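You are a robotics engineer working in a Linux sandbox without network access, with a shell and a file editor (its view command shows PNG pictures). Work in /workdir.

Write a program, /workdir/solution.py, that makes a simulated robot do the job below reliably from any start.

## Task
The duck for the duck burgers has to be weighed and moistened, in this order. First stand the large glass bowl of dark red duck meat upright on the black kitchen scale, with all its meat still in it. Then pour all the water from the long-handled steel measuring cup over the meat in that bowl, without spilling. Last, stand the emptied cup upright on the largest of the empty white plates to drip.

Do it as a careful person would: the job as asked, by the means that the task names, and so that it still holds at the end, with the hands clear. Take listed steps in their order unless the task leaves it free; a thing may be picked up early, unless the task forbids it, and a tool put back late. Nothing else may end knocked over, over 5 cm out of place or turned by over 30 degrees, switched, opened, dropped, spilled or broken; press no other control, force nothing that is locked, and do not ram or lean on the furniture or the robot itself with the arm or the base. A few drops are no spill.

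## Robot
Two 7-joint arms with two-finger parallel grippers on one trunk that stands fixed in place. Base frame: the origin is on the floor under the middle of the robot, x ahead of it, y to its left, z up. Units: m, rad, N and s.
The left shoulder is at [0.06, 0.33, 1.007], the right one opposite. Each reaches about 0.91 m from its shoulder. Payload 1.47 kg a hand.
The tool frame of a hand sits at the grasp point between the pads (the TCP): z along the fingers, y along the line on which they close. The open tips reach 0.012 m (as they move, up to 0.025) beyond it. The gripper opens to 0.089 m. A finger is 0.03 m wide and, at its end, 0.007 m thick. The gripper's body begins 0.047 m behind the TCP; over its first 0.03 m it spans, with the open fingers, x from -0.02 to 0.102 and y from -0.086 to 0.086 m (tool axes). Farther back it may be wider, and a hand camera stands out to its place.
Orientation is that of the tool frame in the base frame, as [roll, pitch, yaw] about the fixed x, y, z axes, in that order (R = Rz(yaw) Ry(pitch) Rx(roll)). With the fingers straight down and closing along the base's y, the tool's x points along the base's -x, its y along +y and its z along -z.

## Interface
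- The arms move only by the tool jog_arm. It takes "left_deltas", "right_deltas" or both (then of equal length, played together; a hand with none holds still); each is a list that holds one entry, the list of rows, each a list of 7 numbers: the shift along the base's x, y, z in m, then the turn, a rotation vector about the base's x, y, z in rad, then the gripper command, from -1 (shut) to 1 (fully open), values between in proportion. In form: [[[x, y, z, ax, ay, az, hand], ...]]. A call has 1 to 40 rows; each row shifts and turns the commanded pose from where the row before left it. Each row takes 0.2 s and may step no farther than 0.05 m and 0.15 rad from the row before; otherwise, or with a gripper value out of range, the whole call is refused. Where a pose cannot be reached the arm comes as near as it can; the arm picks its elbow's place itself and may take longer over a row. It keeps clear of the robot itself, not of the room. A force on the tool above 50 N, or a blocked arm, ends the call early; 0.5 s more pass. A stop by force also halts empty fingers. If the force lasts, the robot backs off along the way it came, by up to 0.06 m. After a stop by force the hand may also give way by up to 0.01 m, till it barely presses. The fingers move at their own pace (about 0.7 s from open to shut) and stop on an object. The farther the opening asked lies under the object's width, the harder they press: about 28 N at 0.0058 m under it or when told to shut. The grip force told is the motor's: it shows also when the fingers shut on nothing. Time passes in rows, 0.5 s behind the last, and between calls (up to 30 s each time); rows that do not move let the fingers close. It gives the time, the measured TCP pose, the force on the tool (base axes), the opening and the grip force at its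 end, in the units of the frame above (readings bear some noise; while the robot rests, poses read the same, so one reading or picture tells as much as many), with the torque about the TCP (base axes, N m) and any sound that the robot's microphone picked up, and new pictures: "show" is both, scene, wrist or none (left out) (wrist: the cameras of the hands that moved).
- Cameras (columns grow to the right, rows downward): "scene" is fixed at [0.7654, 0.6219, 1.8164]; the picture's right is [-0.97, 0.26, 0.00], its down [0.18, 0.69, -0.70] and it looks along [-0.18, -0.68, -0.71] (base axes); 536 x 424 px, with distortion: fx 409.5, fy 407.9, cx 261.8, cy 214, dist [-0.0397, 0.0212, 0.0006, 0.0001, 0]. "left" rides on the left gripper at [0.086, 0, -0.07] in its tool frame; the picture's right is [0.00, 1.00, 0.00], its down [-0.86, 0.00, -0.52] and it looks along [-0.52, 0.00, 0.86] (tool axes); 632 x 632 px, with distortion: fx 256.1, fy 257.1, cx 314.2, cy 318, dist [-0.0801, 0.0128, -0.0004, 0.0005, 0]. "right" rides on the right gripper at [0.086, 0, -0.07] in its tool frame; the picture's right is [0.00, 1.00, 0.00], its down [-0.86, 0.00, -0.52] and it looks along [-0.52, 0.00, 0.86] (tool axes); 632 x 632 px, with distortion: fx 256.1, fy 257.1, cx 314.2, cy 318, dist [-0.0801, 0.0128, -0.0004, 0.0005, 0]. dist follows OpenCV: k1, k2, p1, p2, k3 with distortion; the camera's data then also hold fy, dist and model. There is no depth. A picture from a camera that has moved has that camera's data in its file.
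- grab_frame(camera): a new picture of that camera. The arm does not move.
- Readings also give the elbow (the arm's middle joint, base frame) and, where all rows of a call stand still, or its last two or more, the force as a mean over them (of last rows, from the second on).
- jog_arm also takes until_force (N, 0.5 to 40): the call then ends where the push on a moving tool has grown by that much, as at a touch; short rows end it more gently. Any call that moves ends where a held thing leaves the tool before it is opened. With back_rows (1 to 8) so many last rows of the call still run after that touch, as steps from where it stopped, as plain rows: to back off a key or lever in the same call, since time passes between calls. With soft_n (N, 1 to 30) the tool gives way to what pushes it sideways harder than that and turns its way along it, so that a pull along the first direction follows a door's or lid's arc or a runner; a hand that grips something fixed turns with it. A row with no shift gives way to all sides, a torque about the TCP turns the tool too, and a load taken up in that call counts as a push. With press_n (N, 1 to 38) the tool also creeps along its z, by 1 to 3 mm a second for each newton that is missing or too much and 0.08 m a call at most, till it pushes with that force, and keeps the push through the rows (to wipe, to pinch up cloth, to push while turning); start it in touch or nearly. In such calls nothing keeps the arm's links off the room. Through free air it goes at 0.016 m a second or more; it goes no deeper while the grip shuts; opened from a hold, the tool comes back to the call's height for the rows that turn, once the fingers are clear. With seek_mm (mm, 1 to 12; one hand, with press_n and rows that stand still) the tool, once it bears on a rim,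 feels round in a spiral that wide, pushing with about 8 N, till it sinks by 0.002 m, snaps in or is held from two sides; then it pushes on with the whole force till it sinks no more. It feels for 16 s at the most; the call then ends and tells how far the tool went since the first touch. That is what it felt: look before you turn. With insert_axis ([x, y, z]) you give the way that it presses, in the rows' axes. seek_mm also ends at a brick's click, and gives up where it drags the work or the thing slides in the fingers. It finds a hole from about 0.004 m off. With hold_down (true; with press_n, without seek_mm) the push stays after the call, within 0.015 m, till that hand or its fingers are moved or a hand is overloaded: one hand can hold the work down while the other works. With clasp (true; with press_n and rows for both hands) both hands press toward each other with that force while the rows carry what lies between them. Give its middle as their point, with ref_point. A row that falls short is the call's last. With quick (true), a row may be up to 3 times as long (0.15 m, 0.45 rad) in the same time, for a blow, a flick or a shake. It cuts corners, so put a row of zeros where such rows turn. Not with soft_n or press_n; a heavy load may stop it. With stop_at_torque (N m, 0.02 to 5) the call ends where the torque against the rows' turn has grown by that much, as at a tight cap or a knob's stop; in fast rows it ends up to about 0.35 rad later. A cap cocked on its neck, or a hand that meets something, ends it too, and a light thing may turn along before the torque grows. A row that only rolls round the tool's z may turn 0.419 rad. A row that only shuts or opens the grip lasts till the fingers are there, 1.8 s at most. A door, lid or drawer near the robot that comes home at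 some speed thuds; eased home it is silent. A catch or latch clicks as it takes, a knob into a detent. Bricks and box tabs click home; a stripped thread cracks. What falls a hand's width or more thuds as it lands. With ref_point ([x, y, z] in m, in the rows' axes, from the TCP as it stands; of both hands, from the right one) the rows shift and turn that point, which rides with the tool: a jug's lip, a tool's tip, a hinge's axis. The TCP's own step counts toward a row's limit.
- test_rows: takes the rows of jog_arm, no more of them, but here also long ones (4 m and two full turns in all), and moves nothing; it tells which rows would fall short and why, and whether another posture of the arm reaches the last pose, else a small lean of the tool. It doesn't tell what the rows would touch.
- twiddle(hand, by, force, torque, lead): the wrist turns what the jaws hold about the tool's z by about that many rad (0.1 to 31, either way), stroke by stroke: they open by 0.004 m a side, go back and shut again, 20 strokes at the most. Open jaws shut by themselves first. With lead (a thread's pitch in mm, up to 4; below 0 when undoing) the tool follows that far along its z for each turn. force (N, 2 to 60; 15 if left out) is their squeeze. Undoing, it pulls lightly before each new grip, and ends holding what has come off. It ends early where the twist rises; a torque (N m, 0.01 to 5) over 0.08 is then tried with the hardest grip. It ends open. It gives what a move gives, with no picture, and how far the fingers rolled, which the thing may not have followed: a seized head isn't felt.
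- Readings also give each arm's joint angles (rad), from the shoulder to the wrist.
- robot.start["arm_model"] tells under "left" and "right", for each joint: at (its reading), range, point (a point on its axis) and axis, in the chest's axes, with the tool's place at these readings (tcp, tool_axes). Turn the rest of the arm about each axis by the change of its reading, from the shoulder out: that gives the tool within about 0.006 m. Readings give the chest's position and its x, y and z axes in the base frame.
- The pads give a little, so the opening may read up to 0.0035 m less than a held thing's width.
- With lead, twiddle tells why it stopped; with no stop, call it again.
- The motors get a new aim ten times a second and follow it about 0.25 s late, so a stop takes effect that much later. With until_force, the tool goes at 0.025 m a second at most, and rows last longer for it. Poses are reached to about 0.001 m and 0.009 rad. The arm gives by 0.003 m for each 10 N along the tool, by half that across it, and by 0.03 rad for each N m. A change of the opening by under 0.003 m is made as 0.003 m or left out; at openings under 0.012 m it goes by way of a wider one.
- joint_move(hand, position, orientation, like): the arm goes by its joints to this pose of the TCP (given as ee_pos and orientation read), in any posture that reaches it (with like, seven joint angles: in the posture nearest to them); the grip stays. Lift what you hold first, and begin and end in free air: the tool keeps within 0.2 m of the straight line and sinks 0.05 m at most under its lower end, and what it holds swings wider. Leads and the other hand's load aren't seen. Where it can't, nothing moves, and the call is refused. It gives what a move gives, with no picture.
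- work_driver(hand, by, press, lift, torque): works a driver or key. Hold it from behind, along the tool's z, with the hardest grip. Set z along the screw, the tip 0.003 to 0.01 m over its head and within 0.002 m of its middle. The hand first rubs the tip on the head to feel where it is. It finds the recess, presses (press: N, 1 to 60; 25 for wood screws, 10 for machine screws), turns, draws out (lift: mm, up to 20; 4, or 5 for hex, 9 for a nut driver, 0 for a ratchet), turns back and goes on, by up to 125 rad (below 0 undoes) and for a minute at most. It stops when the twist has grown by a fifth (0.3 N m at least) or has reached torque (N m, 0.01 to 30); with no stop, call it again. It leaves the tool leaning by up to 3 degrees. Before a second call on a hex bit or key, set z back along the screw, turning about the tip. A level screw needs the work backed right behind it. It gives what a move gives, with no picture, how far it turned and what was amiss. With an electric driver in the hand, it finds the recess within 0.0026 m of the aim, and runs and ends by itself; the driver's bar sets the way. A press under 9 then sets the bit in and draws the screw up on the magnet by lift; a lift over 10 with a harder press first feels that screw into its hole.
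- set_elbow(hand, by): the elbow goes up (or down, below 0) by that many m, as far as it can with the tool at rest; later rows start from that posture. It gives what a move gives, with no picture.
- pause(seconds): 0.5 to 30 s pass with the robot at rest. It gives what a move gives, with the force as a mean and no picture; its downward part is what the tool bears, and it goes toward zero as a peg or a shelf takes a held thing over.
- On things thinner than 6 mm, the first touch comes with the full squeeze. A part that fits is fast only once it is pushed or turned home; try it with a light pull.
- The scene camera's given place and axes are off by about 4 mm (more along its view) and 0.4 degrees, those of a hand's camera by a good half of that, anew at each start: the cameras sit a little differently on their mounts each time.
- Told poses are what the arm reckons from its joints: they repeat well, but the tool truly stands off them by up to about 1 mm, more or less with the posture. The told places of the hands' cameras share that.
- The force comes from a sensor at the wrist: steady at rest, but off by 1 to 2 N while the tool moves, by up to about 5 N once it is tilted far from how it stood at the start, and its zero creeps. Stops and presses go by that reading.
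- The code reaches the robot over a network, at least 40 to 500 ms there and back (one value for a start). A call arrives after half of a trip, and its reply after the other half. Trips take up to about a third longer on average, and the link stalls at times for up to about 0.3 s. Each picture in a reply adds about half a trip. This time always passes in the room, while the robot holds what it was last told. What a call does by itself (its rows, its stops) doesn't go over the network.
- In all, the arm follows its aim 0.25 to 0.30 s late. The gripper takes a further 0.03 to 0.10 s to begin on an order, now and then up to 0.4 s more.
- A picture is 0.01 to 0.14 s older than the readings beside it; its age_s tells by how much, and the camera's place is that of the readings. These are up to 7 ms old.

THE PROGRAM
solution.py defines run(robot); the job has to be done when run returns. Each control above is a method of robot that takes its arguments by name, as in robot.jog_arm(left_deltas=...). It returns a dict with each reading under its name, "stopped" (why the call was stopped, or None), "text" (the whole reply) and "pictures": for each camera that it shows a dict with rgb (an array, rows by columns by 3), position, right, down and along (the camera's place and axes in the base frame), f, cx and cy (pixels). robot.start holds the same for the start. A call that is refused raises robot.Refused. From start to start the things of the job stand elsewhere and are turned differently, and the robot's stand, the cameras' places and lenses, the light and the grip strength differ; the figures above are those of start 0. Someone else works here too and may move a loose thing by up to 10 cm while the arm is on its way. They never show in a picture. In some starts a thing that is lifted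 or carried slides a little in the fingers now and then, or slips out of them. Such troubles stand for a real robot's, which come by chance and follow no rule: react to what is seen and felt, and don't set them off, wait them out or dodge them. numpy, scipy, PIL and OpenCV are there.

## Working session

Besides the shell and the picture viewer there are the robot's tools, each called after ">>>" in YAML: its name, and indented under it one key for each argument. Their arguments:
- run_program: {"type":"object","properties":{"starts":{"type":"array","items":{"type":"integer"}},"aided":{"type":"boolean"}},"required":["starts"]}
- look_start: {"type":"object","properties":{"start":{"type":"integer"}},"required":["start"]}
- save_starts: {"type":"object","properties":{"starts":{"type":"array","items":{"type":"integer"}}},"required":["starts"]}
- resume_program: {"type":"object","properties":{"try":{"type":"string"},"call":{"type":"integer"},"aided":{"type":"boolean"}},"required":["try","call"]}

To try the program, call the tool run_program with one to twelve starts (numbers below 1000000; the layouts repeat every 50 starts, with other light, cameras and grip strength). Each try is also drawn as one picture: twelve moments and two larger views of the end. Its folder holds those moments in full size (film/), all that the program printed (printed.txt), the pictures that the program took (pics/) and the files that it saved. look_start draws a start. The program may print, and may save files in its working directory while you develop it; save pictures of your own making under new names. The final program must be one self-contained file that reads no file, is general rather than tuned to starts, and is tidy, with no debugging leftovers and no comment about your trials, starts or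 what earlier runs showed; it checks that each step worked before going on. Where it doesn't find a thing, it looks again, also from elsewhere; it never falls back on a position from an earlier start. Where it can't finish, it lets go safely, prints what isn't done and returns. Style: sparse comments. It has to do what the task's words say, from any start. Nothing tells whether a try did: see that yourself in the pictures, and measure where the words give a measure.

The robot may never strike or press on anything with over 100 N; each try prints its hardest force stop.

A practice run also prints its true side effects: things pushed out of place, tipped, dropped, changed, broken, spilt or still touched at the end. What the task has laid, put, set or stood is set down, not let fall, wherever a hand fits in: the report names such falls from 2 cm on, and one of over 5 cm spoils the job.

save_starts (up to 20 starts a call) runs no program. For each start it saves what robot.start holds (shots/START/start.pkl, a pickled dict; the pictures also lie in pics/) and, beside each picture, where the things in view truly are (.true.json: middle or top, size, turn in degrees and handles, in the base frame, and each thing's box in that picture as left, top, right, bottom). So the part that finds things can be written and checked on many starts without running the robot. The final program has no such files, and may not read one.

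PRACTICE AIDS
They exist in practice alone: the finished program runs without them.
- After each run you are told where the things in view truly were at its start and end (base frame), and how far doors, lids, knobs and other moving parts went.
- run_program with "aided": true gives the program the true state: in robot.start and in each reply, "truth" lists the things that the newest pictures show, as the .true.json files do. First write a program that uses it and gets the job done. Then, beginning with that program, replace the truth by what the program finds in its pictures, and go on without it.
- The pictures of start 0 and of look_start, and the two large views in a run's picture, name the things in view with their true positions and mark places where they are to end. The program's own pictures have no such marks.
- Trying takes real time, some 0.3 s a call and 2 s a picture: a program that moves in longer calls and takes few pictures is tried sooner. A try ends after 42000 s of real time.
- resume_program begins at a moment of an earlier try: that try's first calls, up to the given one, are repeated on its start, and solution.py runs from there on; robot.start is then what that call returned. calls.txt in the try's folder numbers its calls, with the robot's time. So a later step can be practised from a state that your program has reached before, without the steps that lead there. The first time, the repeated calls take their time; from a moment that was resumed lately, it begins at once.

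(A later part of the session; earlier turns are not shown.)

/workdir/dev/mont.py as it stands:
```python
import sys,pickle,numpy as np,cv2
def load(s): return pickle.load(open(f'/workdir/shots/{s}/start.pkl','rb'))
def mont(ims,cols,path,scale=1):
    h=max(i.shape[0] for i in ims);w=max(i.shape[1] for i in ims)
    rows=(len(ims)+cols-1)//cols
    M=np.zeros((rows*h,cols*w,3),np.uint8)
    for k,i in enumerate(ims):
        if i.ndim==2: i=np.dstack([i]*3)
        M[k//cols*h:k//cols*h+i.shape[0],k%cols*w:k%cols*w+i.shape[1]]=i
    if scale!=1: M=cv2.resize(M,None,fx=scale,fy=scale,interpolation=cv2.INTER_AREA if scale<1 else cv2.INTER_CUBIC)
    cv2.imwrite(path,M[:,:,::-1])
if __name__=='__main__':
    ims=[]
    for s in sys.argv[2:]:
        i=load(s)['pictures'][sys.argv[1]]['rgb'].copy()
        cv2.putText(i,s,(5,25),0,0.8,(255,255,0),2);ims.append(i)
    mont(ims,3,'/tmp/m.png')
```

View /tmp/m.png

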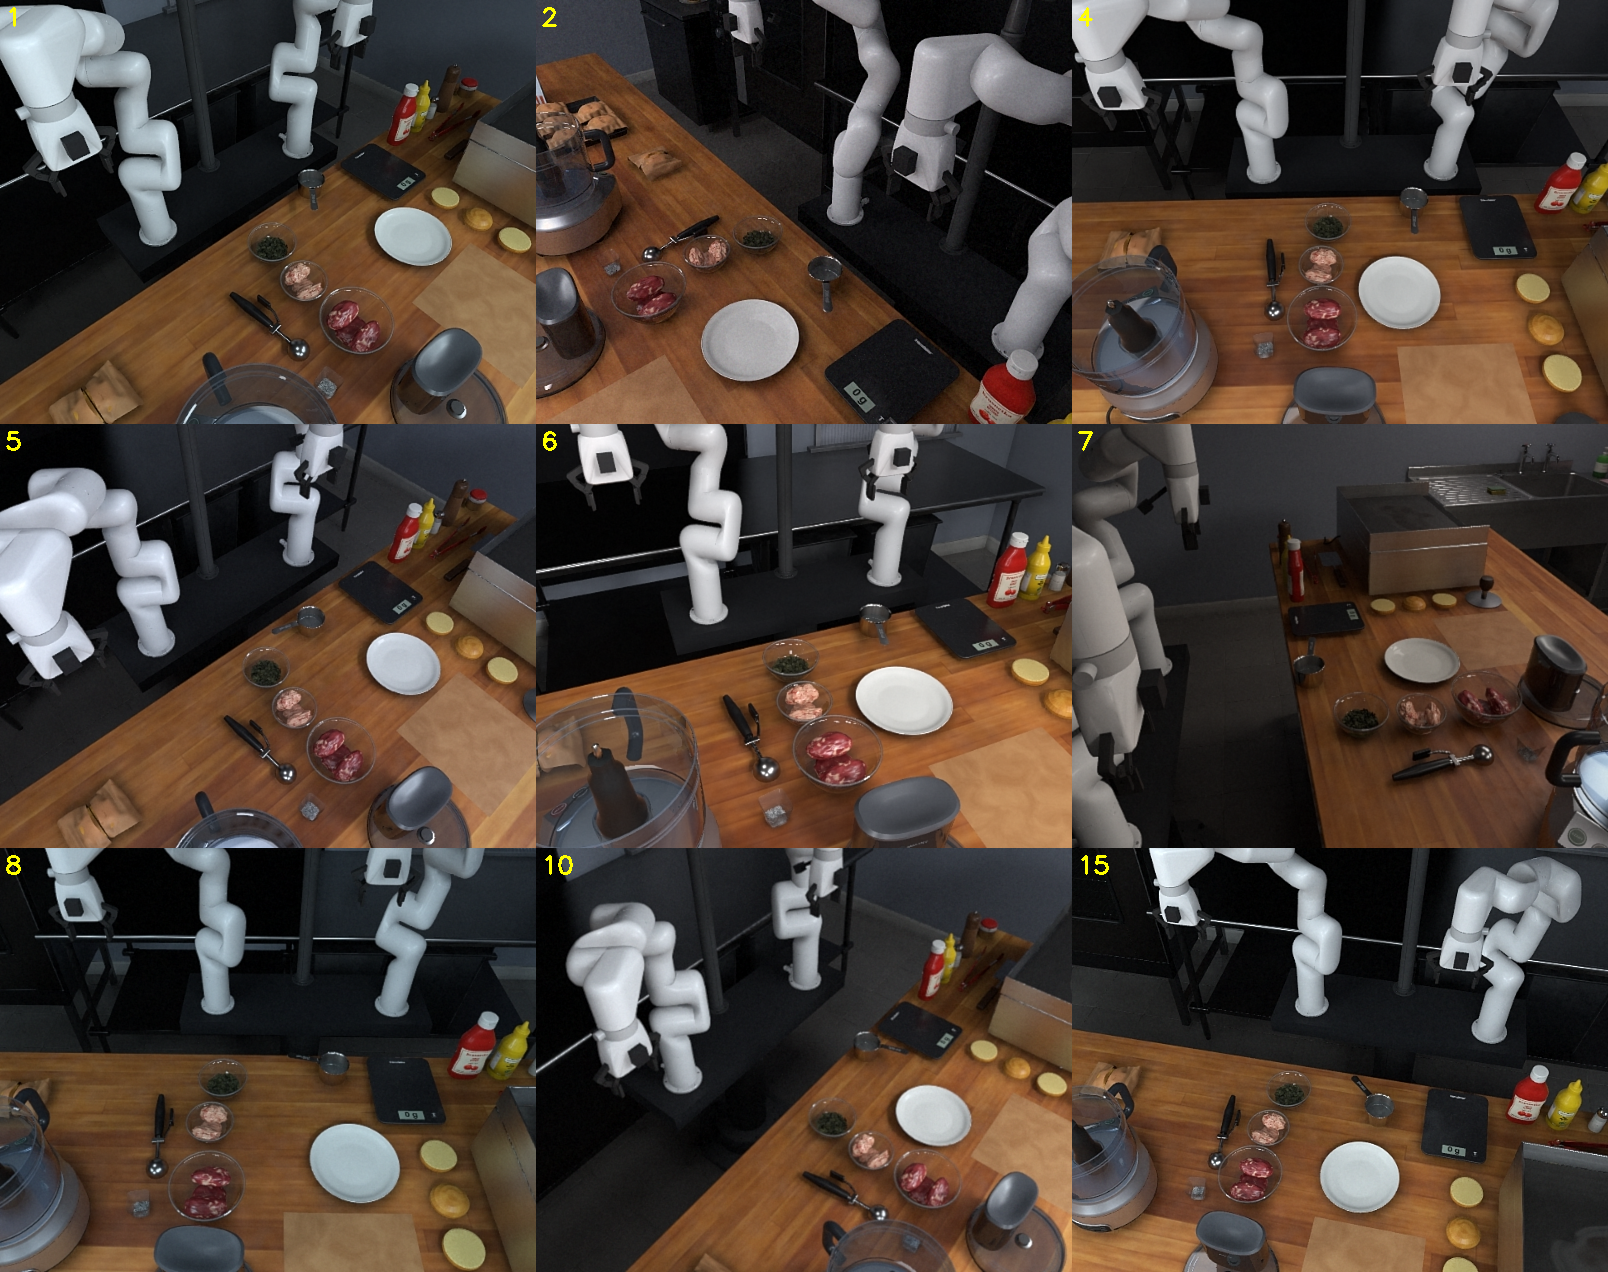

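```bash
cd /workdir && cat > dev/tab.py <<'E'
import json,glob,pickle,os
import numpy as np
def truth(s):
    th={}
    for f in glob.glob(f'/workdir/shots/{s}/pics/*.true.json'):
        for t in json.load(open(f))['things']: th[t['name']]=t
    return th
def P(t): return np.array(t.get('centre',t.get('top')))
if __name__=='__main__':
  allt={}
  for s in sorted(int(x) for x in os.listdir('shots')):
    th=truth(s)
    sc=P(th['kitchen scale pan'])
    b=P(th['large glass bowl']);c=th['measuring cup'];p=P(th['side plate'])
    y=np.radians(c['yaw']); cc=P(c)[:2]-0.0435*np.array([np.cos(y),np.sin(y)])
    print(s,'scale',sc[:2],th['kitchen scale pan']['yaw'],'bowl',b[:2],th['large glass bowl']['yaw'],'dist',np.hypot(b[0]-.06,b[1]+.33).round(3),'cup',cc.round(3),c['yaw'],'plate',p[:2],' rel b',(b-sc)[:2].round(3),'c',(cc-sc[:2]).round(3),'p',(p-sc)[:2].round(3))
    for n,t in th.items(): allt.setdefault(n,[]).append(((P(t)-[sc[0]-.617,sc[1]-.215,0]).round(3),t.get('size'),t.get('foot_top_z')))
  for n,v in allt.items(): print(n,len(v),v[0],v[-1])
E
python3 dev/tab.py
cat > /tmp/z.py <<'E'
import sys;sys.path.insert(0,'/workdir/dev')
from mont import *
import json
ims=[]
for s in [2,4,6,8,15,25]:
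    im=load(s)['pictures']['scene']['rgb']
    for t in json.load(open(f'/workdir/shots/{s}/pics/000_scene.true.json'))['things']:
        if t['name'] in('large glass bowl','measuring cup'):
            l,tp,r,b=t['box'];cx,cy=(l+r)//2,(tp+b)//2
            h=55 if 'bowl' in t['name'] else 40
            ims.append(cv2.resize(im[cy-h:cy+h,cx-h:cx+h],(400,400),interpolation=cv2.INTER_CUBIC))
mont(ims,4,'/tmp/m.png')
E
python3 /tmp/z.py
```

```text
0 scale [0.617 0.215] 90.0 bowl [ 0.92  -0.269] 90.0 dist 0.862 cup [ 0.54  -0.019] 83.0 plate [ 0.805 -0.01 ]  rel b [ 0.303 -0.484] c [-0.077 -0.234] p [ 0.188 -0.225]
1 scale [0.467 0.265] 90.0 bowl [ 0.77  -0.219] 90.0 dist 0.719 cup [0.389 0.043] -42.0 plate [0.7  0.11]  rel b [ 0.303 -0.484] c [-0.078 -0.222] p [ 0.233 -0.155]
2 scale [0.467 0.265] 90.0 bowl [ 0.781 -0.168] -177.0 dist 0.739 cup [ 0.432 -0.002] 53.0 plate [0.659 0.033]  rel b [ 0.314 -0.433] c [-0.035 -0.267] p [ 0.192 -0.232]
3 scale [0.617 0.215] 90.0 bowl [ 0.92  -0.269] 90.0 dist 0.862 cup [ 0.555 -0.038] 78.0 plate [0.85 0.06]  rel b [ 0.303 -0.484] c [-0.062 -0.253] p [ 0.233 -0.155]
4 scale [0.467 0.365] 90.0 bowl [ 0.77  -0.119] 90.0 dist 0.741 cup [0.409 0.141] -8.0 plate [0.681 0.07 ]  rel b [ 0.303 -0.484] c [-0.058 -0.224] p [ 0.214 -0.295]
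5 scale [0.467 0.265] 90.0 bowl [ 0.77  -0.219] 90.0 dist 0.719 cup [0.442 0.006] -104.0 plate [0.7  0.11]  rel b [ 0.303 -0.484] c [-0.025 -0.259] p [ 0.233 -0.155]
6 scale [0.617 0.215] 90.0 bowl [ 0.92  -0.269] 90.0 dist 0.862 cup [0.549 0.005] -17.0 plate [ 0.809 -0.063]  rel b [ 0.303 -0.484] c [-0.068 -0.21 ] p [ 0.192 -0.278]
7 scale [0.617 0.215] 90.0 bowl [ 0.92  -0.269] 90.0 dist 0.862 cup [ 0.545 -0.059] 77.0 plate [ 0.852 -0.051]  rel b [ 0.303 -0.484] c [-0.072 -0.274] p [ 0.235 -0.266]
8 scale [0.617 0.215] 90.0 bowl [ 0.941 -0.257] -92.0 dist 0.884 cup [0.583 0.036] -104.0 plate [0.85 0.06]  rel b [ 0.324 -0.472] c [-0.034 -0.179] p [ 0.233 -0.155]
9 scale [0.617 0.215] 90.0 bowl [ 0.92  -0.269] 90.0 dist 0.862 cup [ 0.636 -0.012] -165.0 plate [ 0.837 -0.036]  rel b [ 0.303 -0.484] c [ 0.019 -0.227] p [ 0.22  -0.251]
10 scale [0.617 0.165] 90.0 bowl [ 0.92  -0.319] 90.0 dist 0.86 cup [ 0.553 -0.015] 18.0 plate [ 0.829 -0.105]  rel b [ 0.303 -0.484] c [-0.064 -0.18 ] p [ 0.212 -0.27 ]
11 scale [0.617 0.265] 90.0 bowl [ 0.921 -0.201] -1.0 dist 0.871 cup [ 0.684 -0.016] 112.0 plate [0.85 0.11]  rel b [ 0.304 -0.466] c [ 0.067 -0.281] p [ 0.233 -0.155]
12 scale [0.617 0.215] 90.0 bowl [ 0.92  -0.269] 90.0 dist 0.862 cup [ 0.638 -0.073] 93.0 plate [0.85 0.06]  rel b [ 0.303 -0.484] c [ 0.021 -0.288] p [ 0.233 -0.155]
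13 scale [0.617 0.215] 90.0 bowl [ 0.92  -0.269] 90.0 dist 0.862 cup [ 0.596 -0.121] 75.0 plate [ 0.82  -0.011]  rel b [ 0.303 -0.484] c [-0.021 -0.336] p [ 0.203 -0.226]
14 scale [0.617 0.215] 90.0 bowl [ 0.933 -0.239] -1.0 dist 0.878 cup [0.663 0.002] 137.0 plate [0.85 0.06]  rel b [ 0.316 -0.454] c [ 0.046 -0.213] p [ 0.233 -0.155]
15 scale [0.617 0.215] 90.0 bowl [ 0.92  -0.269] 90.0 dist 0.862 cup [0.643 0.006] -134.0 plate [ 0.843 -0.012]  rel b [ 0.303 -0.484] c [ 0.026 -0.209] p [ 0.226 -0.227]
16 scale [0.617 0.265] 90.0 bowl [ 0.92  -0.219] 90.0 dist 0.867 cup [0.571 0.117] -78.0 plate [0.783 0.054]  rel b [ 0.303 -0.484] c [-0.046 -0.148] p [ 0.166 -0.211]
17 scale [0.617 0.215] 90.0 bowl [ 0.92  -0.269] 90.0 dist 0.862 cup [ 0.541 -0.05 ] 48.0 plate [0.83  0.006]  rel b [ 0.303 -0.484] c [-0.076 -0.265] p [ 0.213 -0.209]
18 scale [0.617 0.165] 90.0 bowl [ 0.92  -0.319] 90.0 dist 0.86 cup [ 0.559 -0.082] -104.0 plate [ 0.795 -0.077]  rel b [ 0.303 -0.484] c [-0.058 -0.247] p [ 0.178 -0.242]
19 scale [0.617 0.165] 90.0 bowl [ 0.92  -0.319] 90.0 dist 0.86 cup [0.69 0.01] -99.0 plate [0.85 0.01]  rel b [ 0.303 -0.484] c [ 0.073 -0.155] p [ 0.233 -0.155]
20 scale [0.617 0.215] 90.0 bowl [ 0.92  -0.269] 90.0 dist 0.862 cup [ 0.647 -0.016] 136.0 plate [ 0.839 -0.015]  rel b [ 0.303 -0.484] c [ 0.03  -0.231] p [ 0.222 -0.23 ]
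21 scale [0.617 0.165] 90.0 bowl [ 0.937 -0.258] -96.0 dist 0.88 cup [ 0.651 -0.155] -178.0 plate [0.85 0.01]  rel b [ 0.32  -0.423] c [ 0.034 -0.32 ] p [ 0.233 -0.155]
22 scale [0.617 0.165] 90.0 bowl [ 0.92  -0.319] 90.0 dist 0.86 cup [0.642 0.007] -119.0 plate [0.85 0.01]  rel b [ 0.303 -0.484] c [ 0.025 -0.158] p [ 0.233 -0.155]
23 scale [0.617 0.165] 90.0 bowl [ 0.92  -0.319] 90.0 dist 0.86 cup [ 0.577 -0.093] -109.0 plate [ 0.802 -0.109]  rel b [ 0.303 -0.484] c [-0.04  -0.258] p [ 0.185 -0.274]
24 scale [0.617 0.215] 90.0 bowl [ 0.92  -0.269] 90.0 dist 0.862 cup [ 0.58  -0.097] 52.0 plate [ 0.834 -0.052]  rel b [ 0.303 -0.484] c [-0.037 -0.312] p [ 0.217 -0.267]
25 scale [0.467 0.265] 90.0 bowl [ 0.77  -0.219] 90.0 dist 0.719 cup [ 0.466 -0.067] 94.0 plate [0.631 0.016]  rel b [ 0.303 -0.484] c [-0.001 -0.332] p [ 0.164 -0.249]
26 scale [0.617 0.165] 90.0 bowl [ 0.92  -0.319] 90.0 dist 0.86 cup [ 0.54  -0.073] -15.0 plate [ 0.835 -0.092]  rel b [ 0.303 -0.484] c [-0.077 -0.238] p [ 0.218 -0.257]
27 scale [0.467 0.265] 90.0 bowl [ 0.778 -0.188] -102.0 dist 0.732 cup [0.416 0.086] -17.0 plate [0.7  0.11]  rel b [ 0.311 -0.453] c [-0.051 -0.179] p [ 0.233 -0.155]
28 scale [0.617 0.215] 90.0 bowl [ 0.92  -0.269] 90.0 dist 0.862 cup [ 0.581 -0.   ] -110.0 plate [ 0.801 -0.034]  rel b [ 0.303 -0.484] c [-0.036 -0.215] p [ 0.184 -0.249]
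29 scale [0.617 0.215] 90.0 bowl [ 0.92  -0.269] 90.0 dist 0.862 cup [ 0.661 -0.056] 162.0 plate [0.85 0.06]  rel b [ 0.303 -0.484] c [ 0.044 -0.271] p [ 0.233 -0.155]
30 scale [0.617 0.165] 90.0 bowl [ 0.92  -0.319] 90.0 dist 0.86 cup [ 0.634 -0.016] -83.0 plate [0.85 0.01]  rel b [ 0.303 -0.484] c [ 0.017 -0.181] p [ 0.233 -0.155]
31 scale [0.617 0.215] 90.0 bowl [ 0.922 -0.226] -179.0 dist 0.868 cup [ 0.662 -0.03 ] 179.0 plate [0.85 0.06]  rel b [ 0.305 -0.441] c [ 0.045 -0.245] p [ 0.233 -0.155]
32 scale [0.617 0.165] 90.0 bowl [ 0.92  -0.319] 90.0 dist 0.86 cup [ 0.62  -0.038] -164.0 plate [ 0.809 -0.064]  rel b [ 0.303 -0.484] c [ 0.003 -0.203] p [ 0.192 -0.229]
33 scale [0.617 0.315] 90.0 bowl [ 0.92  -0.169] 90.0 dist 0.875 cup [0.604 0.047] -138.0 plate [0.784 0.071]  rel b [ 0.303 -0.484] c [-0.013 -0.268] p [ 0.167 -0.244]
34 scale [0.617 0.215] 90.0 bowl [ 0.92  -0.269] 90.0 dist 0.862 cup [0.605 0.037] -17.0 plate [0.85 0.06]  rel b [ 0.303 -0.484] c [-0.012 -0.178] p [ 0.233 -0.155]
35 scale [0.617 0.165] 90.0 bowl [ 0.92  -0.319] 90.0 dist 0.86 cup [ 0.68  -0.112] 115.0 plate [0.85 0.01]  rel b [ 0.303 -0.484] c [ 0.063 -0.277] p [ 0.233 -0.155]
36 scale [0.617 0.265] 90.0 bowl [ 0.92  -0.219] 90.0 dist 0.867 cup [ 0.604 -0.063] -6.0 plate [0.85 0.11]  rel b [ 0.303 -0.484] c [-0.013 -0.328] p [ 0.233 -0.155]
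37 scale [0.617 0.265] 90.0 bowl [ 0.92  -0.198] -177.0 dist 0.87 cup [0.579 0.082] -33.0 plate [0.836 0.054]  rel b [ 0.303 -0.463] c [-0.038 -0.183] p [ 0.219 -0.211]
38 scale [0.617 0.215] 90.0 bowl [ 0.92  -0.269] 90.0 dist 0.862 cup [ 0.547 -0.015] 82.0 plate [ 0.832 -0.043]  rel b [ 0.303 -0.484] c [-0.07 -0.23] p [ 0.215 -0.258]
39 scale [0.467 0.265] 90.0 bowl [ 0.77  -0.219] 90.0 dist 0.719 cup [0.512 0.086] 179.0 plate [0.7  0.11]  rel b [ 0.303 -0.484] c [ 0.045 -0.179] p [ 0.233 -0.155]
40 scale [0.617 0.215] 90.0 bowl [ 0.92  -0.269] 90.0 dist 0.862 cup [0.558 0.067] -3.0 plate [ 0.808 -0.032]  rel b [ 0.303 -0.484] c [-0.059 -0.148] p [ 0.191 -0.247]
41 scale [0.617 0.265] 90.0 bowl [ 0.92  -0.219] 90.0 dist 0.867 cup [0.672 0.097] -148.0 plate [ 0.856 -0.008]  rel b [ 0.303 -0.484] c [ 0.055 -0.168] p [ 0.239 -0.273]
42 scale [0.617 0.265] 90.0 bowl [ 0.92  -0.219] 90.0 dist 0.867 cup [0.554 0.056] -48.0 plate [0.819 0.001]  rel b [ 0.303 -0.484] c [-0.063 -0.209] p [ 0.202 -0.264]
43 scale [0.617 0.165] 90.0 bowl [ 0.92  -0.319] 90.0 dist 0.86 cup [ 0.572 -0.14 ] 77.0 plate [ 0.793 -0.1  ]  rel b [ 0.303 -0.484] c [-0.045 -0.305] p [ 0.176 -0.265]
44 scale [0.617 0.265] 90.0 bowl [ 0.933 -0.164] 98.0 dist 0.889 cup [0.658 0.024] -129.0 plate [0.85 0.11]  rel b [ 0.316 -0.429] c [ 0.041 -0.241] p [ 0.233 -0.155]
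45 scale [0.617 0.265] 90.0 bowl [ 0.92  -0.219] 90.0 dist 0.867 cup [ 0.604 -0.007] 0.0 plate [0.85 0.11]  rel b [ 0.303 -0.484] c [-0.012 -0.272] p [ 0.233 -0.155]
46 scale [0.467 0.265] 90.0 bowl [ 0.77  -0.219] 90.0 dist 0.719 cup [0.446 0.031] 40.0 plate [0.7  0.11]  rel b [ 0.303 -0.484] c [-0.021 -0.234] p [ 0.233 -0.155]
47 scale [0.467 0.265] 90.0 bowl [ 0.77  -0.219] 90.0 dist 0.719 cup [ 0.469 -0.038] 123.0 plate [0.7  0.11]  rel b [ 0.303 -0.484] c [ 0.002 -0.303] p [ 0.233 -0.155]
48 scale [0.617 0.165] 90.0 bowl [ 0.922 -0.288] -178.0 dist 0.863 cup [ 0.643 -0.09 ] 171.0 plate [ 0.823 -0.072]  rel b [ 0.305 -0.453] c [ 0.026 -0.255] p [ 0.206 -0.237]
49 scale [0.617 0.215] 90.0 bowl [ 0.92  -0.269] 90.0 dist 0.862 cup [ 0.621 -0.008] -113.0 plate [0.84  0.007]  rel b [ 0.303 -0.484] c [ 0.004 -0.223] p [ 0.223 -0.208]
large glass bowl 50 (array([ 0.92 , -0.269,  0.968]), [0.156, 0.152, 0.076], [0.93, 1.006]) (array([ 0.92 , -0.269,  0.968]), [0.156, 0.152, 0.076], [0.93, 1.006])
kitchen scale pan 50 (array([0.617, 0.215, 0.948]), [0.146, 0.14], None) (array([0.617, 0.215, 0.948]), [0.146, 0.14], None)
measuring cup 50 (array([0.545, 0.024, 0.956]), [0.165, 0.078, 0.052], [0.93, 0.982]) (array([ 0.604, -0.048,  0.956]), [0.165, 0.078, 0.052], [0.93, 0.982])
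side plate 50 (array([ 0.805, -0.01 ,  0.936]), [0.117, 0.117], None) (array([0.84 , 0.007, 0.936]), [0.117, 0.117], None)
tomato ketchup bottle flip lid 49 (array([0.565, 0.39 , 1.13 ]), None, None) (array([0.565, 0.39 , 1.13 ]), None, None)
tomato ketchup bottle 35 (array([0.565, 0.39 , 1.028]), [0.082, 0.052, 0.195], [0.93, 1.125]) (array([0.565, 0.39 , 1.028]), [0.082, 0.052, 0.195], [0.93, 1.125])
kitchen scale 29 (array([0.635, 0.215, 0.939]), [0.17, 0.22, 0.018], [0.93, 0.948]) (array([0.635, 0.215, 0.939]), [0.17, 0.22, 0.018], [0.93, 0.948])
kitchen scale tare button 4 (array([0.721, 0.27 , 0.949]), None, None) (array([0.721, 0.27 , 0.949]), None, None)
half burger wrapper 14 (array([ 0.686, -0.729,  0.947]), None, None) (array([ 0.686, -0.729,  0.947]), None, None)
mild mustard bottle 8 (array([0.56 , 0.49 , 1.022]), [0.062, 0.062, 0.185], [0.93, 1.115]) (array([0.56 , 0.49 , 1.022]), [0.062, 0.062, 0.185], [0.93, 1.115])
beef burger half 11 (array([ 0.689, -0.753,  0.948]), None, None) (array([ 0.689, -0.754,  0.948]), None, None)
processor start key 4 (array([ 0.875, -0.649,  1.044]), None, None) (array([ 0.875, -0.649,  1.044]), None, None)
processor pulse key 4 (array([ 0.893, -0.679,  1.044]), None, None) (array([ 0.893, -0.679,  1.044]), None, None)
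processor stop key 3 (array([ 0.911, -0.709,  1.044]), None, None) (array([ 0.911, -0.709,  1.044]), None, None)
glass herb bowl 5 (array([ 0.635, -0.25 ,  0.958]), [0.124, 0.121, 0.055], [0.93, 0.985]) (array([ 0.635, -0.25 ,  0.958]), [0.124, 0.121, 0.055], [0.93, 0.985])
portion scoop 2 (array([ 0.779, -0.394,  0.942]), [0.052, 0.231, 0.026], [0.926, 0.957]) (array([ 0.779, -0.394,  0.942]), [0.052, 0.231, 0.026], [0.926, 0.957])
scoop thumb lever 2 (array([ 0.744, -0.368,  0.949]), None, None) (array([ 0.744, -0.368,  0.949]), None, None)
```

View /tmp/m.png

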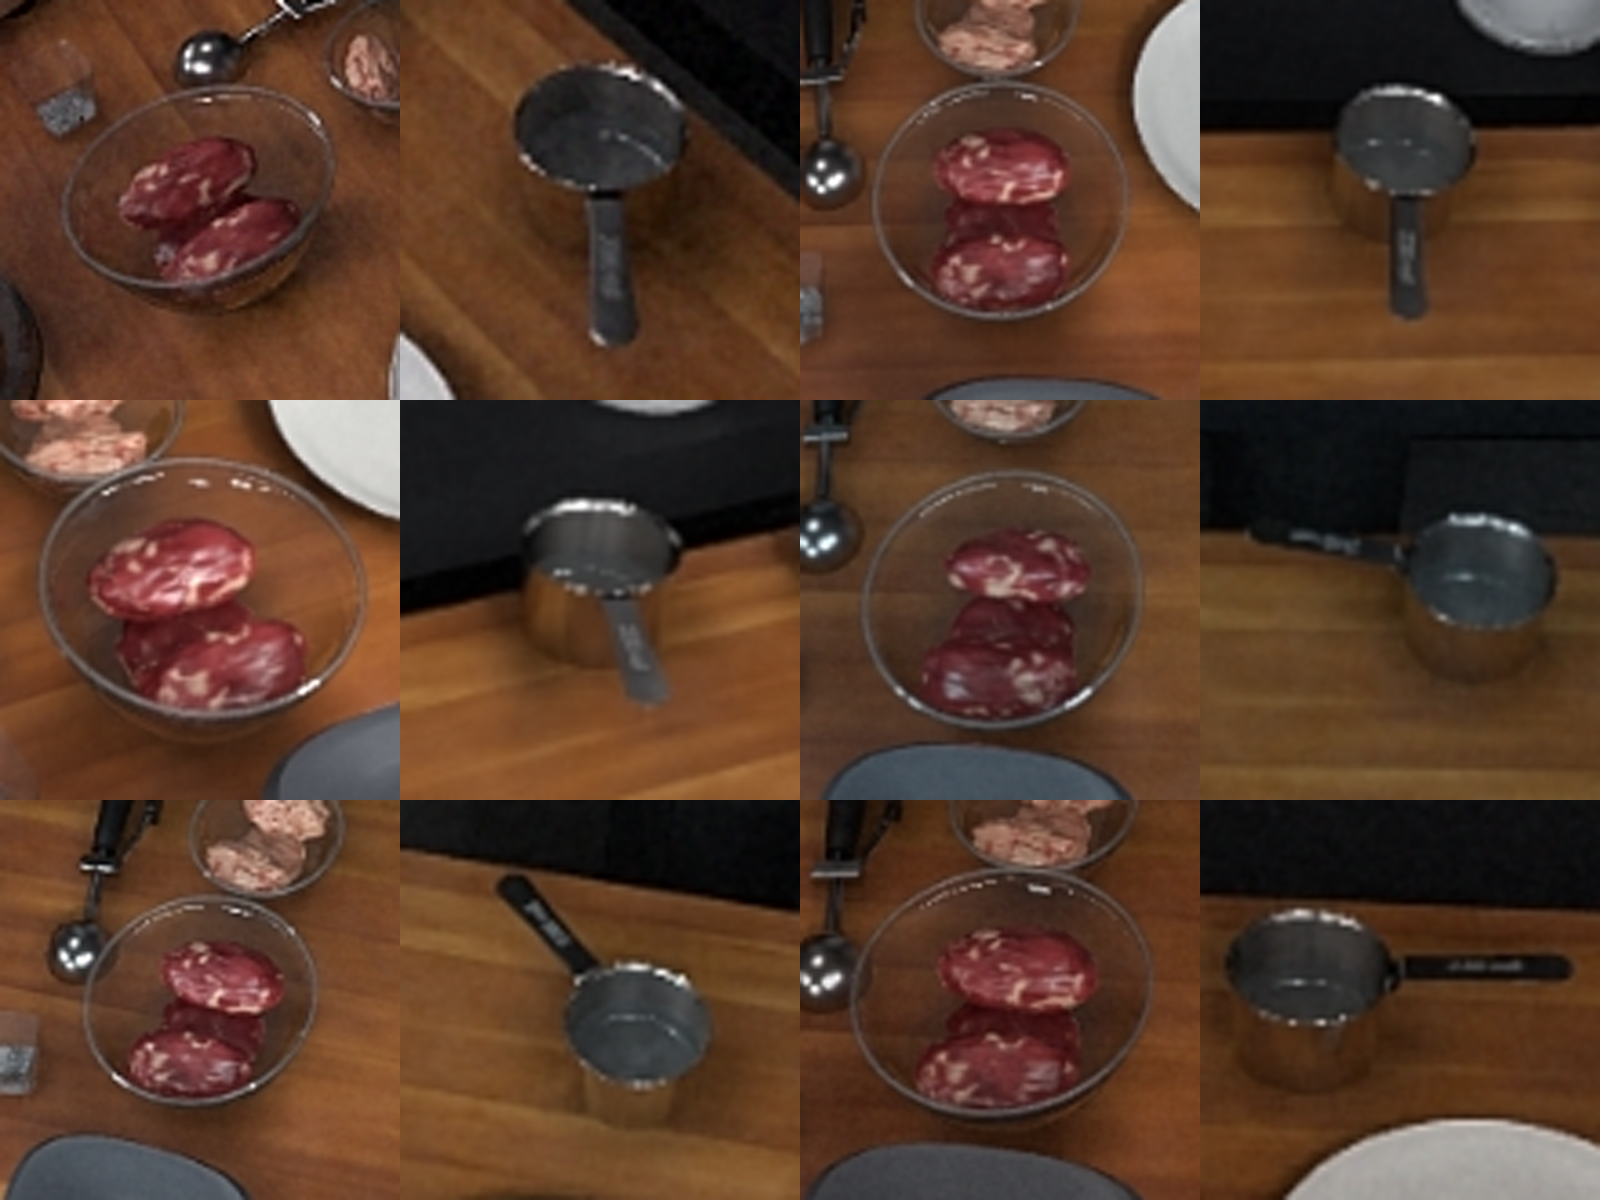

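```bash
cd /workdir && cat > dev/base.py <<'E'
import numpy as np, cv2, pickle
from scipy.spatial.transform import Rotation as Rot
UP=np.array([0,0,1.])
def unit(v): v=np.asarray(v,float); return v/np.linalg.norm(v)
def heading(a): return np.array([np.cos(a),np.sin(a),0.])
def turn(v): return Rot.from_rotvec(v).as_matrix()
def rotvec(R): return Rot.from_matrix(R).as_rotvec()
def tool_axes(az,tilt):
    h=heading(az); z=h*np.sin(tilt)-UP*np.cos(tilt); x=h*np.cos(tilt)+UP*np.sin(tilt)
    return np.column_stack([x,np.cross(z,x),z])
rad=np.radians
class Arm:
    def __init__(s,robot,name):
        s.robot=robot;s.name=name;s.grip=1.0;s.take(robot.start)
        s.shoulder=np.array([.06,.33 if name=='left' else -.33,1.007])
    def take(s,r):
        s.r=r;n=s.name
        s.p=np.array(r[n+'_ee_pos']);s.R=Rot.from_euler('xyz',r[n+'_orientation']).as_matrix()
        s.q=np.array(r[n+'_joint angles']);s.w=r[n+'_width'];s.f=np.array(r[n+'_wrist_force']);s.t=np.array(r[n+'_ft_torque'])
        return r
    def log(s,tag=''):
        print(tag,s.name,'t',s.r['time'],'p',s.p,'z',s.R[:,2].round(3),'q',s.q,'w',s.w,'gf',s.r[s.name+'_grasp_force'],'f',s.f,'t',s.t,'stop',s.r['stopped'])
    def rows(s,poses,v=0.03,w=0.1):
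        out=[];p,R=s.p,s.R
        for p1,R1 in poses:
            d=p1-p;a=rotvec(R1@R.T)
            n=max(1,int(np.ceil(max(np.linalg.norm(d)/v,np.linalg.norm(a)/w))))
            out+=[[*map(float,d/n),*map(float,a/n),s.grip]]*n;p,R=p1,R1
        return out
    def jog(s,rows,show=None,**k):
        for i in range(0,len(rows),40):
            kk=dict(k)
            if show and i+40>=len(rows): kk['show']=show
            r=s.take(s.robot.jog_arm(**{s.name+'_deltas':[rows[i:i+40]]},**kk))
            if r['stopped']: break
        return r
    def go(s,p,R=None,v=0.03,w=0.1,**k):
        return s.jog(s.rows([(np.array(p),s.R if R is None else R)],v,w),**k)
    def jm(s,p,R,like=None):
        k={} if like is None else {'like':list(map(float,like))}
        return s.take(s.robot.joint_move(hand=s.name,position=list(map(float,p)),orientation=list(map(float,Rot.from_matrix(R).as_euler('xyz'))),**k))
    def hand(s,width,n=3,**k):
        s.grip=float(np.clip(width/0.0444-1,-1,1))
        return s.jog([[0,0,0,0,0,0,s.grip]]*n,**k)
def T(r,name):
    for t in r.get('truth',[]):
        if t['name']==name: return t
E
cat > dev/e1.py <<'E'
def run(robot):
    L,R=Arm(robot,'left'),Arm(robot,'right')
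    print(robot.start['truth'])
    th=robot.start['truth']
    R.jm([0.42,-0.35,1.28],tool_axes(0,rad(30)),like=[0,-.3,0,1.2,0,1.2,0]);R.log()
    print(R.r['text'])
    L.jm([0.42,0.25,1.28],tool_axes(rad(-15),rad(30)),like=[0,-.3,0,1.2,0,1.2,0]);L.log()
    r=robot.grab_frame(camera='right');print(r.keys(),r['text']);robot.grab_frame(camera='left');robot.grab_frame(camera='scene')
    R.go([0.62,-0.25,1.25],tool_axes(rad(10),rad(45)),show='both');R.log()
    R.go([0.68,-0.235,1.12],tool_axes(rad(10),rad(45)),show='wrist');R.log()
    R.go([0.67,-0.235,1.06],tool_axes(rad(10),rad(35)),show='both');R.log()
    R.go([0.62,-0.235,1.06],tool_axes(rad(10),rad(75)),show='both');R.log()
    R.go([0.5,-0.235,1.06],tool_axes(rad(10),rad(75)),show='both');R.log()
    R.go([0.42,-0.35,1.28],tool_axes(0,rad(30)));R.log()
    c=np.array([0.389,0.043,0.97])
    for d,t in[(0.25,35),(0.15,45),(0.08,45),(0.06,60)]:
        A=tool_axes(rad(-42),rad(t))
        L.go(c-d*A[:,2],A,show='both');L.log()
    print(L.r['text'])
E
cat dev/base.py dev/e1.py > solution.py
```

```text
(no output)
```

>>> run_program:
  starts: [1]
  aided: true

```text
start 1: the program ran to its end; ended at 36 s after 15 calls; force stops 0; side effects: none; picture: runs/004_start1/film.png
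truly, at the start (base frame, m): large glass bowl middle [0.77, -0.219, 0.968], turned 90.0 degrees; kitchen scale pan top [0.467, 0.265, 0.948], turned 90.0 degrees; measuring cup middle [0.421, 0.014, 0.956], turned -42.0 degrees; side plate top [0.7, 0.11, 0.936], turned 90.0 degrees; tomato ketchup bottle flip lid middle [0.415, 0.44, 1.13], turned to -0.0 degrees (shut 0.0, open 150.0); tomato ketchup bottle middle [0.415, 0.44, 1.028], turned 90.0 degrees; kitchen scale middle [0.485, 0.265, 0.939], turned 90.0 degrees; kitchen scale tare button middle [0.571, 0.32, 0.949], slid to -0.0 (shut 0.0, open 0.002); half burger wrapper middle [0.536, -0.679, 0.947], its own corners [[0.534, -0.663, 0.934], [0.544, -0.667, 0.936], [0.549, -0.711, 0.93], [0.542, -0.713, 0.93]], 39% lying open; mild mustard bottle middle [0.41, 0.54, 1.022], turned 90.0 degrees; beef burger half middle [0.539, -0.703, 0.948]
truly, at the end (base frame, m): large glass bowl middle [0.77, -0.219, 0.968], turned 90.0 degrees; kitchen scale pan top [0.467, 0.265, 0.948], turned 90.0 degrees; measuring cup middle [0.421, 0.014, 0.956], turned -42.0 degrees; side plate top [0.7, 0.11, 0.936], turned 90.0 degrees; kitchen scale middle [0.485, 0.265, 0.939], turned 90.0 degrees; glass herb bowl middle [0.485, -0.2, 0.958], turned 90.0 degrees; kitchen scale tare button middle [0.571, 0.32, 0.949], slid to -0.0 (shut 0.0, open 0.002); side plate middle [0.7, 0.11, 0.94], turned 90.0 degrees; tomato ketchup bottle middle [0.415, 0.44, 1.028], turned 90.0 degrees; scoop thumb lever middle [0.594, -0.318, 0.949], turned to -0.0 degrees (shut 0.0, open 12.0); duck fat piece middle [0.592, -0.212, 0.967]; portion scoop middle [0.629, -0.344, 0.942], turned 97.0 degrees; tomato ketchup bottle flip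 lid middle [0.415, 0.44, 1.13], turned to -0.0 degrees (shut 0.0, open 150.0); duck fat piece middle [0.617, -0.218, 0.947]; small glass bowl middle [0.618, -0.22, 0.956], turned 90.0 degrees; bun heel middle [0.68, 0.304, 0.938]
truly, parts that move: tomato ketchup bottle flip lid turns from 0 (shut) to 150 (open) degrees: -0 at the start, -0 to -0 on the way, -0 at the end; kitchen scale tare button slides from 0 (shut) to 2 (open) mm: -0 at the start, -0 to -0 on the way, -0 at the end; scoop thumb lever turns from 0 (shut) to 12 (open) degrees: -0 at the start, -0 to -0 on the way, -0 at the end
0.0888 gf 0.0 f [-0.1  0.6  0.1] t [-0.05  0.02 -0.07] stop None
 right t 15.2 p [ 0.6798 -0.2349  1.1205] z [ 0.697  0.125 -0.706] q [ 0.049  0.     0.101  1.962  0.052  0.393 -0.068] w 0.0888 gf 0.0 f [0.3 0.2 0.4] t [-0.02  0.07 -0.03] stop None
 right t 17.8 p [ 0.6704 -0.2343  1.06  ] z [ 0.568  0.101 -0.817] q [ 0.054  0.066  0.101  1.951  0.014  0.511 -0.037] w 0.0888 gf 0.0 f [0.4 0.1 0.2] t [-0.01  0.06 -0.01] stop None
 right t 20.7 p [ 0.6196 -0.2351  1.0604] z [ 0.951  0.163 -0.264] q [ 0.855  0.031 -0.703  2.546 -0.035 -0.733  0.044] w 0.0888 gf 0.0 f [ 0.2  0.4 -0.3] t [ 0.   -0.02 -0.06] stop None
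 right t 22.8 p [ 0.5004 -0.2352  1.0585] z [ 0.951  0.173 -0.256] q [ 0.878 -0.394 -0.464  2.922  0.414 -0.819 -0.398] w 0.0888 gf 0.0 f [ 0.5  0.2 -0.2] t [ 0.    0.01 -0.02] stop None
 right t 27.0 p [ 0.4212 -0.3493  1.2796] z [ 0.499 -0.002 -0.866] q [-0.66  -0.674  0.286  1.864  0.368  1.433 -0.347] w 0.0888 gf 0.1 f [0.3 0.2 0.1] t [-0.01  0.05 -0.03] stop None
 left t 29.3 p [0.282  0.1387 1.1746] z [ 0.426 -0.388 -0.817] q [ 0.49  -1.084  0.089  2.454  0.199  1.166 -0.201] w 0.0888 gf 0.1 f [-0.6 -0.4 -0.2] t [ 0.04 -0.09  0.05] stop None
 left t 31.5 p [0.311  0.1141 1.0773] z [ 0.523 -0.472 -0.71 ] q [ 0.546 -1.162  0.136  2.868  0.298  0.665 -0.241] w 0.0888 gf 0.1 f [-0.5 -0.4  0.1] t [ 0.05 -0.05  0.06] stop None
 left t 33.4 p [0.347  0.0799 1.026 ] z [ 0.524 -0.474 -0.707] q [ 0.597 -0.859  0.166  2.904  0.356  0.318 -0.269] w 0.0888 gf 0.0 f [-0.3 -0.8  0.3] t [ 0.1  -0.03  0.07] stop None
 left t 35.3 p [0.3505 0.0779 1.0002] z [ 0.643 -0.581 -0.498] q [ 0.901 -0.71  -0.035  3.117  0.412 -0.34  -0.34 ] w 0.0888 gf 0.0 f [-0.3 -0.3  0.1] t [0.05 0.   0.05] stop None
time: 35.3
left_ee_pos: [0.3505, 0.0779, 1.0002]
left_orientation: [-3.14, -1.049, -0.737]
left_wrist_force: [-0.3, -0.3, 0.1]
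left_ft_torque: [0.05, 0.0, 0.05]
left_width: 0.0888
left_grasp_force: 0.0
left_joint angles: [0.901, -0.71, -0.035, 3.117, 0.412, -0.34, -0.34]
left_elbow: [-0.032, 0.45, 1.263]
right_ee_pos: [0.4209, -0.3493, 1.2797]
right_orientation: [3.14, -0.523, 0.0]
right_wrist_force: [-0.1, 0.2, 0.3]
right_ft_torque: [-0.01, 0.03, -0.02]
right_width: 0.0888
right_grasp_force: 0.1
right_joint angles: [-0.658, -0.675, 0.284, 1.864, 0.368, 1.433, -0.347]
right_elbow: [-0.045, -0.23, 1.267]
left joints allow a turn about the tool's z of: [4.538, -4.712]
chest position: [-0.0001, 0.0002, 1.007]
chest axes: [[1.0, 0.0, 0.0], [0.0, 1.0, 0.0], [0.0, 0.0, 1.0]]
```

```bash
cd /workdir && ls -R runs/004_start1 | head -100; cat runs/004_start1/calls.txt | cut -c1-200; head -c 5000 runs/004_start1/printed.txt | tail -c 3300
```

```text
runs/004_start1:
calls.txt
film
film.png
pics
printed.txt
solution.py

runs/004_start1/film:
00_0s.png
01_8s.png
02_9s.png
03_13s.png
04_18s.png
05_21s.png
06_23s.png
07_29s.png
08_31s.png
09_33s.png
10_35s.png
11_36s.png

runs/004_start1/pics:
000_left.json
000_left.png
000_right.json
000_right.png
000_scene.json
000_scene.png
004_right.json
004_right.png
005_left.json
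005_left.png
006_scene.json
006_scene.png
007_right.json
007_right.png
007_scene.json
007_scene.png
008_right.json
008_right.png
009_right.json
009_right.png
009_scene.json
009_scene.png
010_right.json
010_right.png
010_scene.json
010_scene.png
011_right.json
011_right.png
011_scene.json
011_scene.png
013_left.json
013_left.png
013_scene.json
013_scene.png
014_left.json
014_left.png
014_scene.json
014_scene.png
015_left.json
015_left.png
015_scene.json
015_scene.png
016_left.json
016_left.png
016_scene.json
016_scene.png
1 3.8 s joint_move
2 7.7 s joint_move
3 8.1 s grab_frame
4 8.7 s grab_frame
5 9.3 s grab_frame
6 12.9 s jog_arm
7 15.2 s jog_arm
8 17.8 s jog_arm
9 20.7 s jog_arm
10 22.8 s jog_arm
11 27.0 s jog_arm
12 29.3 s jog_arm
13 31.5 s jog_arm
14 33.4 s jog_arm
15 35.3 s jog_arm
 'beef burger half', 'centre': [0.539, -0.703, 0.948], 'corners': [[0.509, -0.691, 0.95], [0.503, -0.714, 0.958], [0.582, -0.714, 0.947], [0.567, -0.687, 0.95]], 'top_z': 0.967}]
 right t 3.8 p [ 0.4195 -0.3498  1.28  ] z [ 0.503  0.001 -0.864] q [-0.045 -0.632 -0.019  1.885  0.023  1.363 -0.065] w 0.0888 gf 0.1 f [-0.1  0.2 -0.1] t [-0.01 -0.02 -0.01] stop None
time: 3.8
left_ee_pos: [0.3313, 0.2089, 1.2719]
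left_orientation: [3.141, 0.0, -3.14]
left_wrist_force: [-0.1, 0.1, -0.3]
left_ft_torque: [-0.02, -0.03, -0.02]
left_width: 0.0888
left_grasp_force: 0.0
left_joint angles: [0.963, -0.391, -0.332, 1.475, -0.14, 2.035, -2.55]
left_elbow: [0.0369, 0.394, 1.297]
right_ee_pos: [0.4195, -0.3498, 1.28]
right_orientation: [-3.141, -0.527, 0.001]
right_wrist_force: [-0.1, 0.2, -0.1]
right_ft_torque: [-0.01, -0.02, -0.01]
right_width: 0.0888
right_grasp_force: 0.1
right_joint angles: [-0.045, -0.632, -0.019, 1.885, 0.023, 1.363, -0.065]
right_elbow: [-0.0709, -0.325, 1.2738]
chest position: [-0.0001, 0.0002, 1.007]
chest axes: [[1.0, 0.0, 0.0], [0.0, 1.0, 0.0], [0.0, 0.0, 1.0]]
 left t 7.7 p [0.4195 0.2502 1.2795] z [ 0.482 -0.127 -0.867] q [ 0.237 -0.604 -0.019  1.868  0.01   1.358 -0.044] w 0.0888 gf 0.0 f [-0.5  0.  -0.2] t [ 0.   -0.09  0.02] stop None
dict_keys(['stopped', 'text', 'taken', 'truth', 'pictures']) taken
 right t 12.9 p [ 0.6203 -0.2508  1.2494] z [ 0.693  0.119 -0.711] q [ 0.038 -0.199  0.084  1.799  0.068  0.763 -0.073] w 0.0888 gf 0.0 f [-0.1  0.6  0.1] t [-0.05  0.02 -0.07] stop None
 right t 15.2 p [ 0.6798 -0.2349  1.1205] z [ 0.697  0.125 -0.706] q [ 0.049  0.     0.101  1.962  0.052  0.393 -0.068] w 0.0888 gf 0.0 f [0.3 0.2 0.4] t [-0.02  0.07 -0.03] stop None
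 right t 17.8 p [ 0.6704 -0.2343  1.06  ] z [ 0.568  0.101 -0.817] q [ 0.054  0.066  0.101  1.951  0.014  0.511 -0.037] w 0.0888 gf 0.0 f [0.4 0.1 0.2] t [-0.01  0.06 -0.01] stop None
 right t 20.7 p [ 0.6196 -0.2351  1.0604] z [ 0.951  0.163 -0.264] q [ 0.855  0.031 -0.703  2.546 -0.035 -0.733  0.044] w 0.0888 gf 0.0 f [ 0.2  0.4 -0.3] t [ 0.   -0.02 -0.06] stop None
 right t 22.8 p [ 0.5004 -0.2352  1.0585] z [ 0.951  0.173 -0.256] q [ 0.878 -0.394 -0.464  2.922  0.414 -0.819 -0.398] w 0.0888 gf 0.0 f [ 0.5  0.2 -0.2] t [ 0.    0.01 -0.02] stop None
 right t 27.0 p [ 0.4212 -0.3493  1.2796] z [ 0.499 -0.002 -0.866] q [-0.66  -0.674  0.286  1.864  0.368  1.433 -0.347] w 0.0888 gf 0.1 f [0.3 0.2 0.1] t [-0.01  0.05 -0.03] stop None
 left t 29.3 p [0.282  0.1387 1.1746] z [ 0.426 -0.388 -0.817] q [ 0.49  -1.084  0.089  2.454  0.199  1.166 -0.201] w 0.0888 gf 0.1 f [-0.6 -0.4 -0.2] t [ 0.04 -0.09  0.05] stop None
 left t 31.5 p [0.311  0.1141 1.0773] z [ 0.523 -0.472 -0.71 ] q [ 0.546 -1.162  0.136  2.868  0.298  0.665 -0.241] w 0.0888 gf 0.1 f [-0.5 -0.4  0.1] t [ 0.05 -0.05  0.06] stop None
 left t 33.4 p [0.347  0.0799 1.026 ] z [ 0.524 -0.474 -0.707] q [ 0.597 -0.859  0.166  2.904  0.356  0.318 -0.269] w 0.0888 gf 0.0 f [-0.3 -0.8  0.3] t [ 0.1  -0.03  0.07] stop None
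 left t 35.3 p [0.3505 0.0779 1.0002] z [ 0.643 -0.581 -0.498] q [ 0.901 -0.71  -0.035  3.117  0.412 -0.34  -0.34 ] w 0.0888 gf 0.0 f [-0.3 -0.3  0.1] t [0.05 0.   0.05] stop None
time: 35.3
left_ee_pos: [0.3505, 0.0779, 1.0002]
left_orientation: [-3.14, -1.049, -0.737]
left_wrist_force: [-0.3, -0.
```

View /workdir/runs/004_start1/film.png

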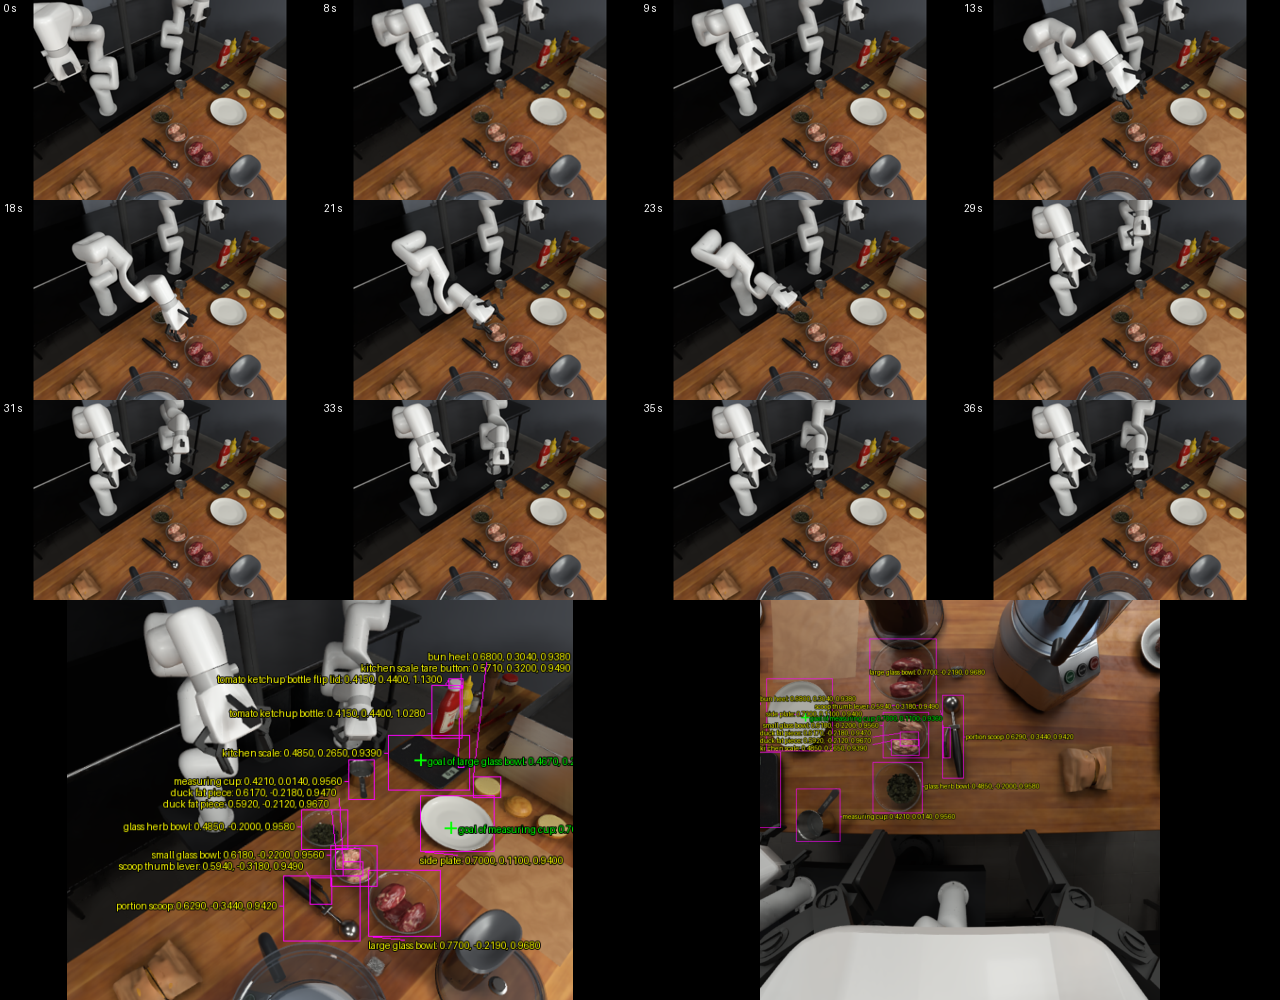

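```bash
cd /workdir && cat > dev/mm.py <<'E'
import sys,cv2
sys.path.insert(0,'/workdir/dev')
from mont import mont
cols=int(sys.argv[1]);sc=float(sys.argv[2])
ims=[]
for f in sys.argv[3:]:
    i=cv2.imread(f)[:,:,::-1].copy();cv2.putText(i,'/'.join(f.split('/')[-3:]).replace('/pics','').replace('/film',''),(5,18),0,0.55,(255,255,0),1);ims.append(i)
mont(ims,cols,'/tmp/m.png',sc)
E
cd runs/004_start1/pics; python3 /workdir/dev/mm.py 3 0.85 007_right.png 008_right.png 009_right.png 010_right.png 011_right.png 005_left.png 013_left.png 015_left.png 016_left.png
```

```text
(no output)
```

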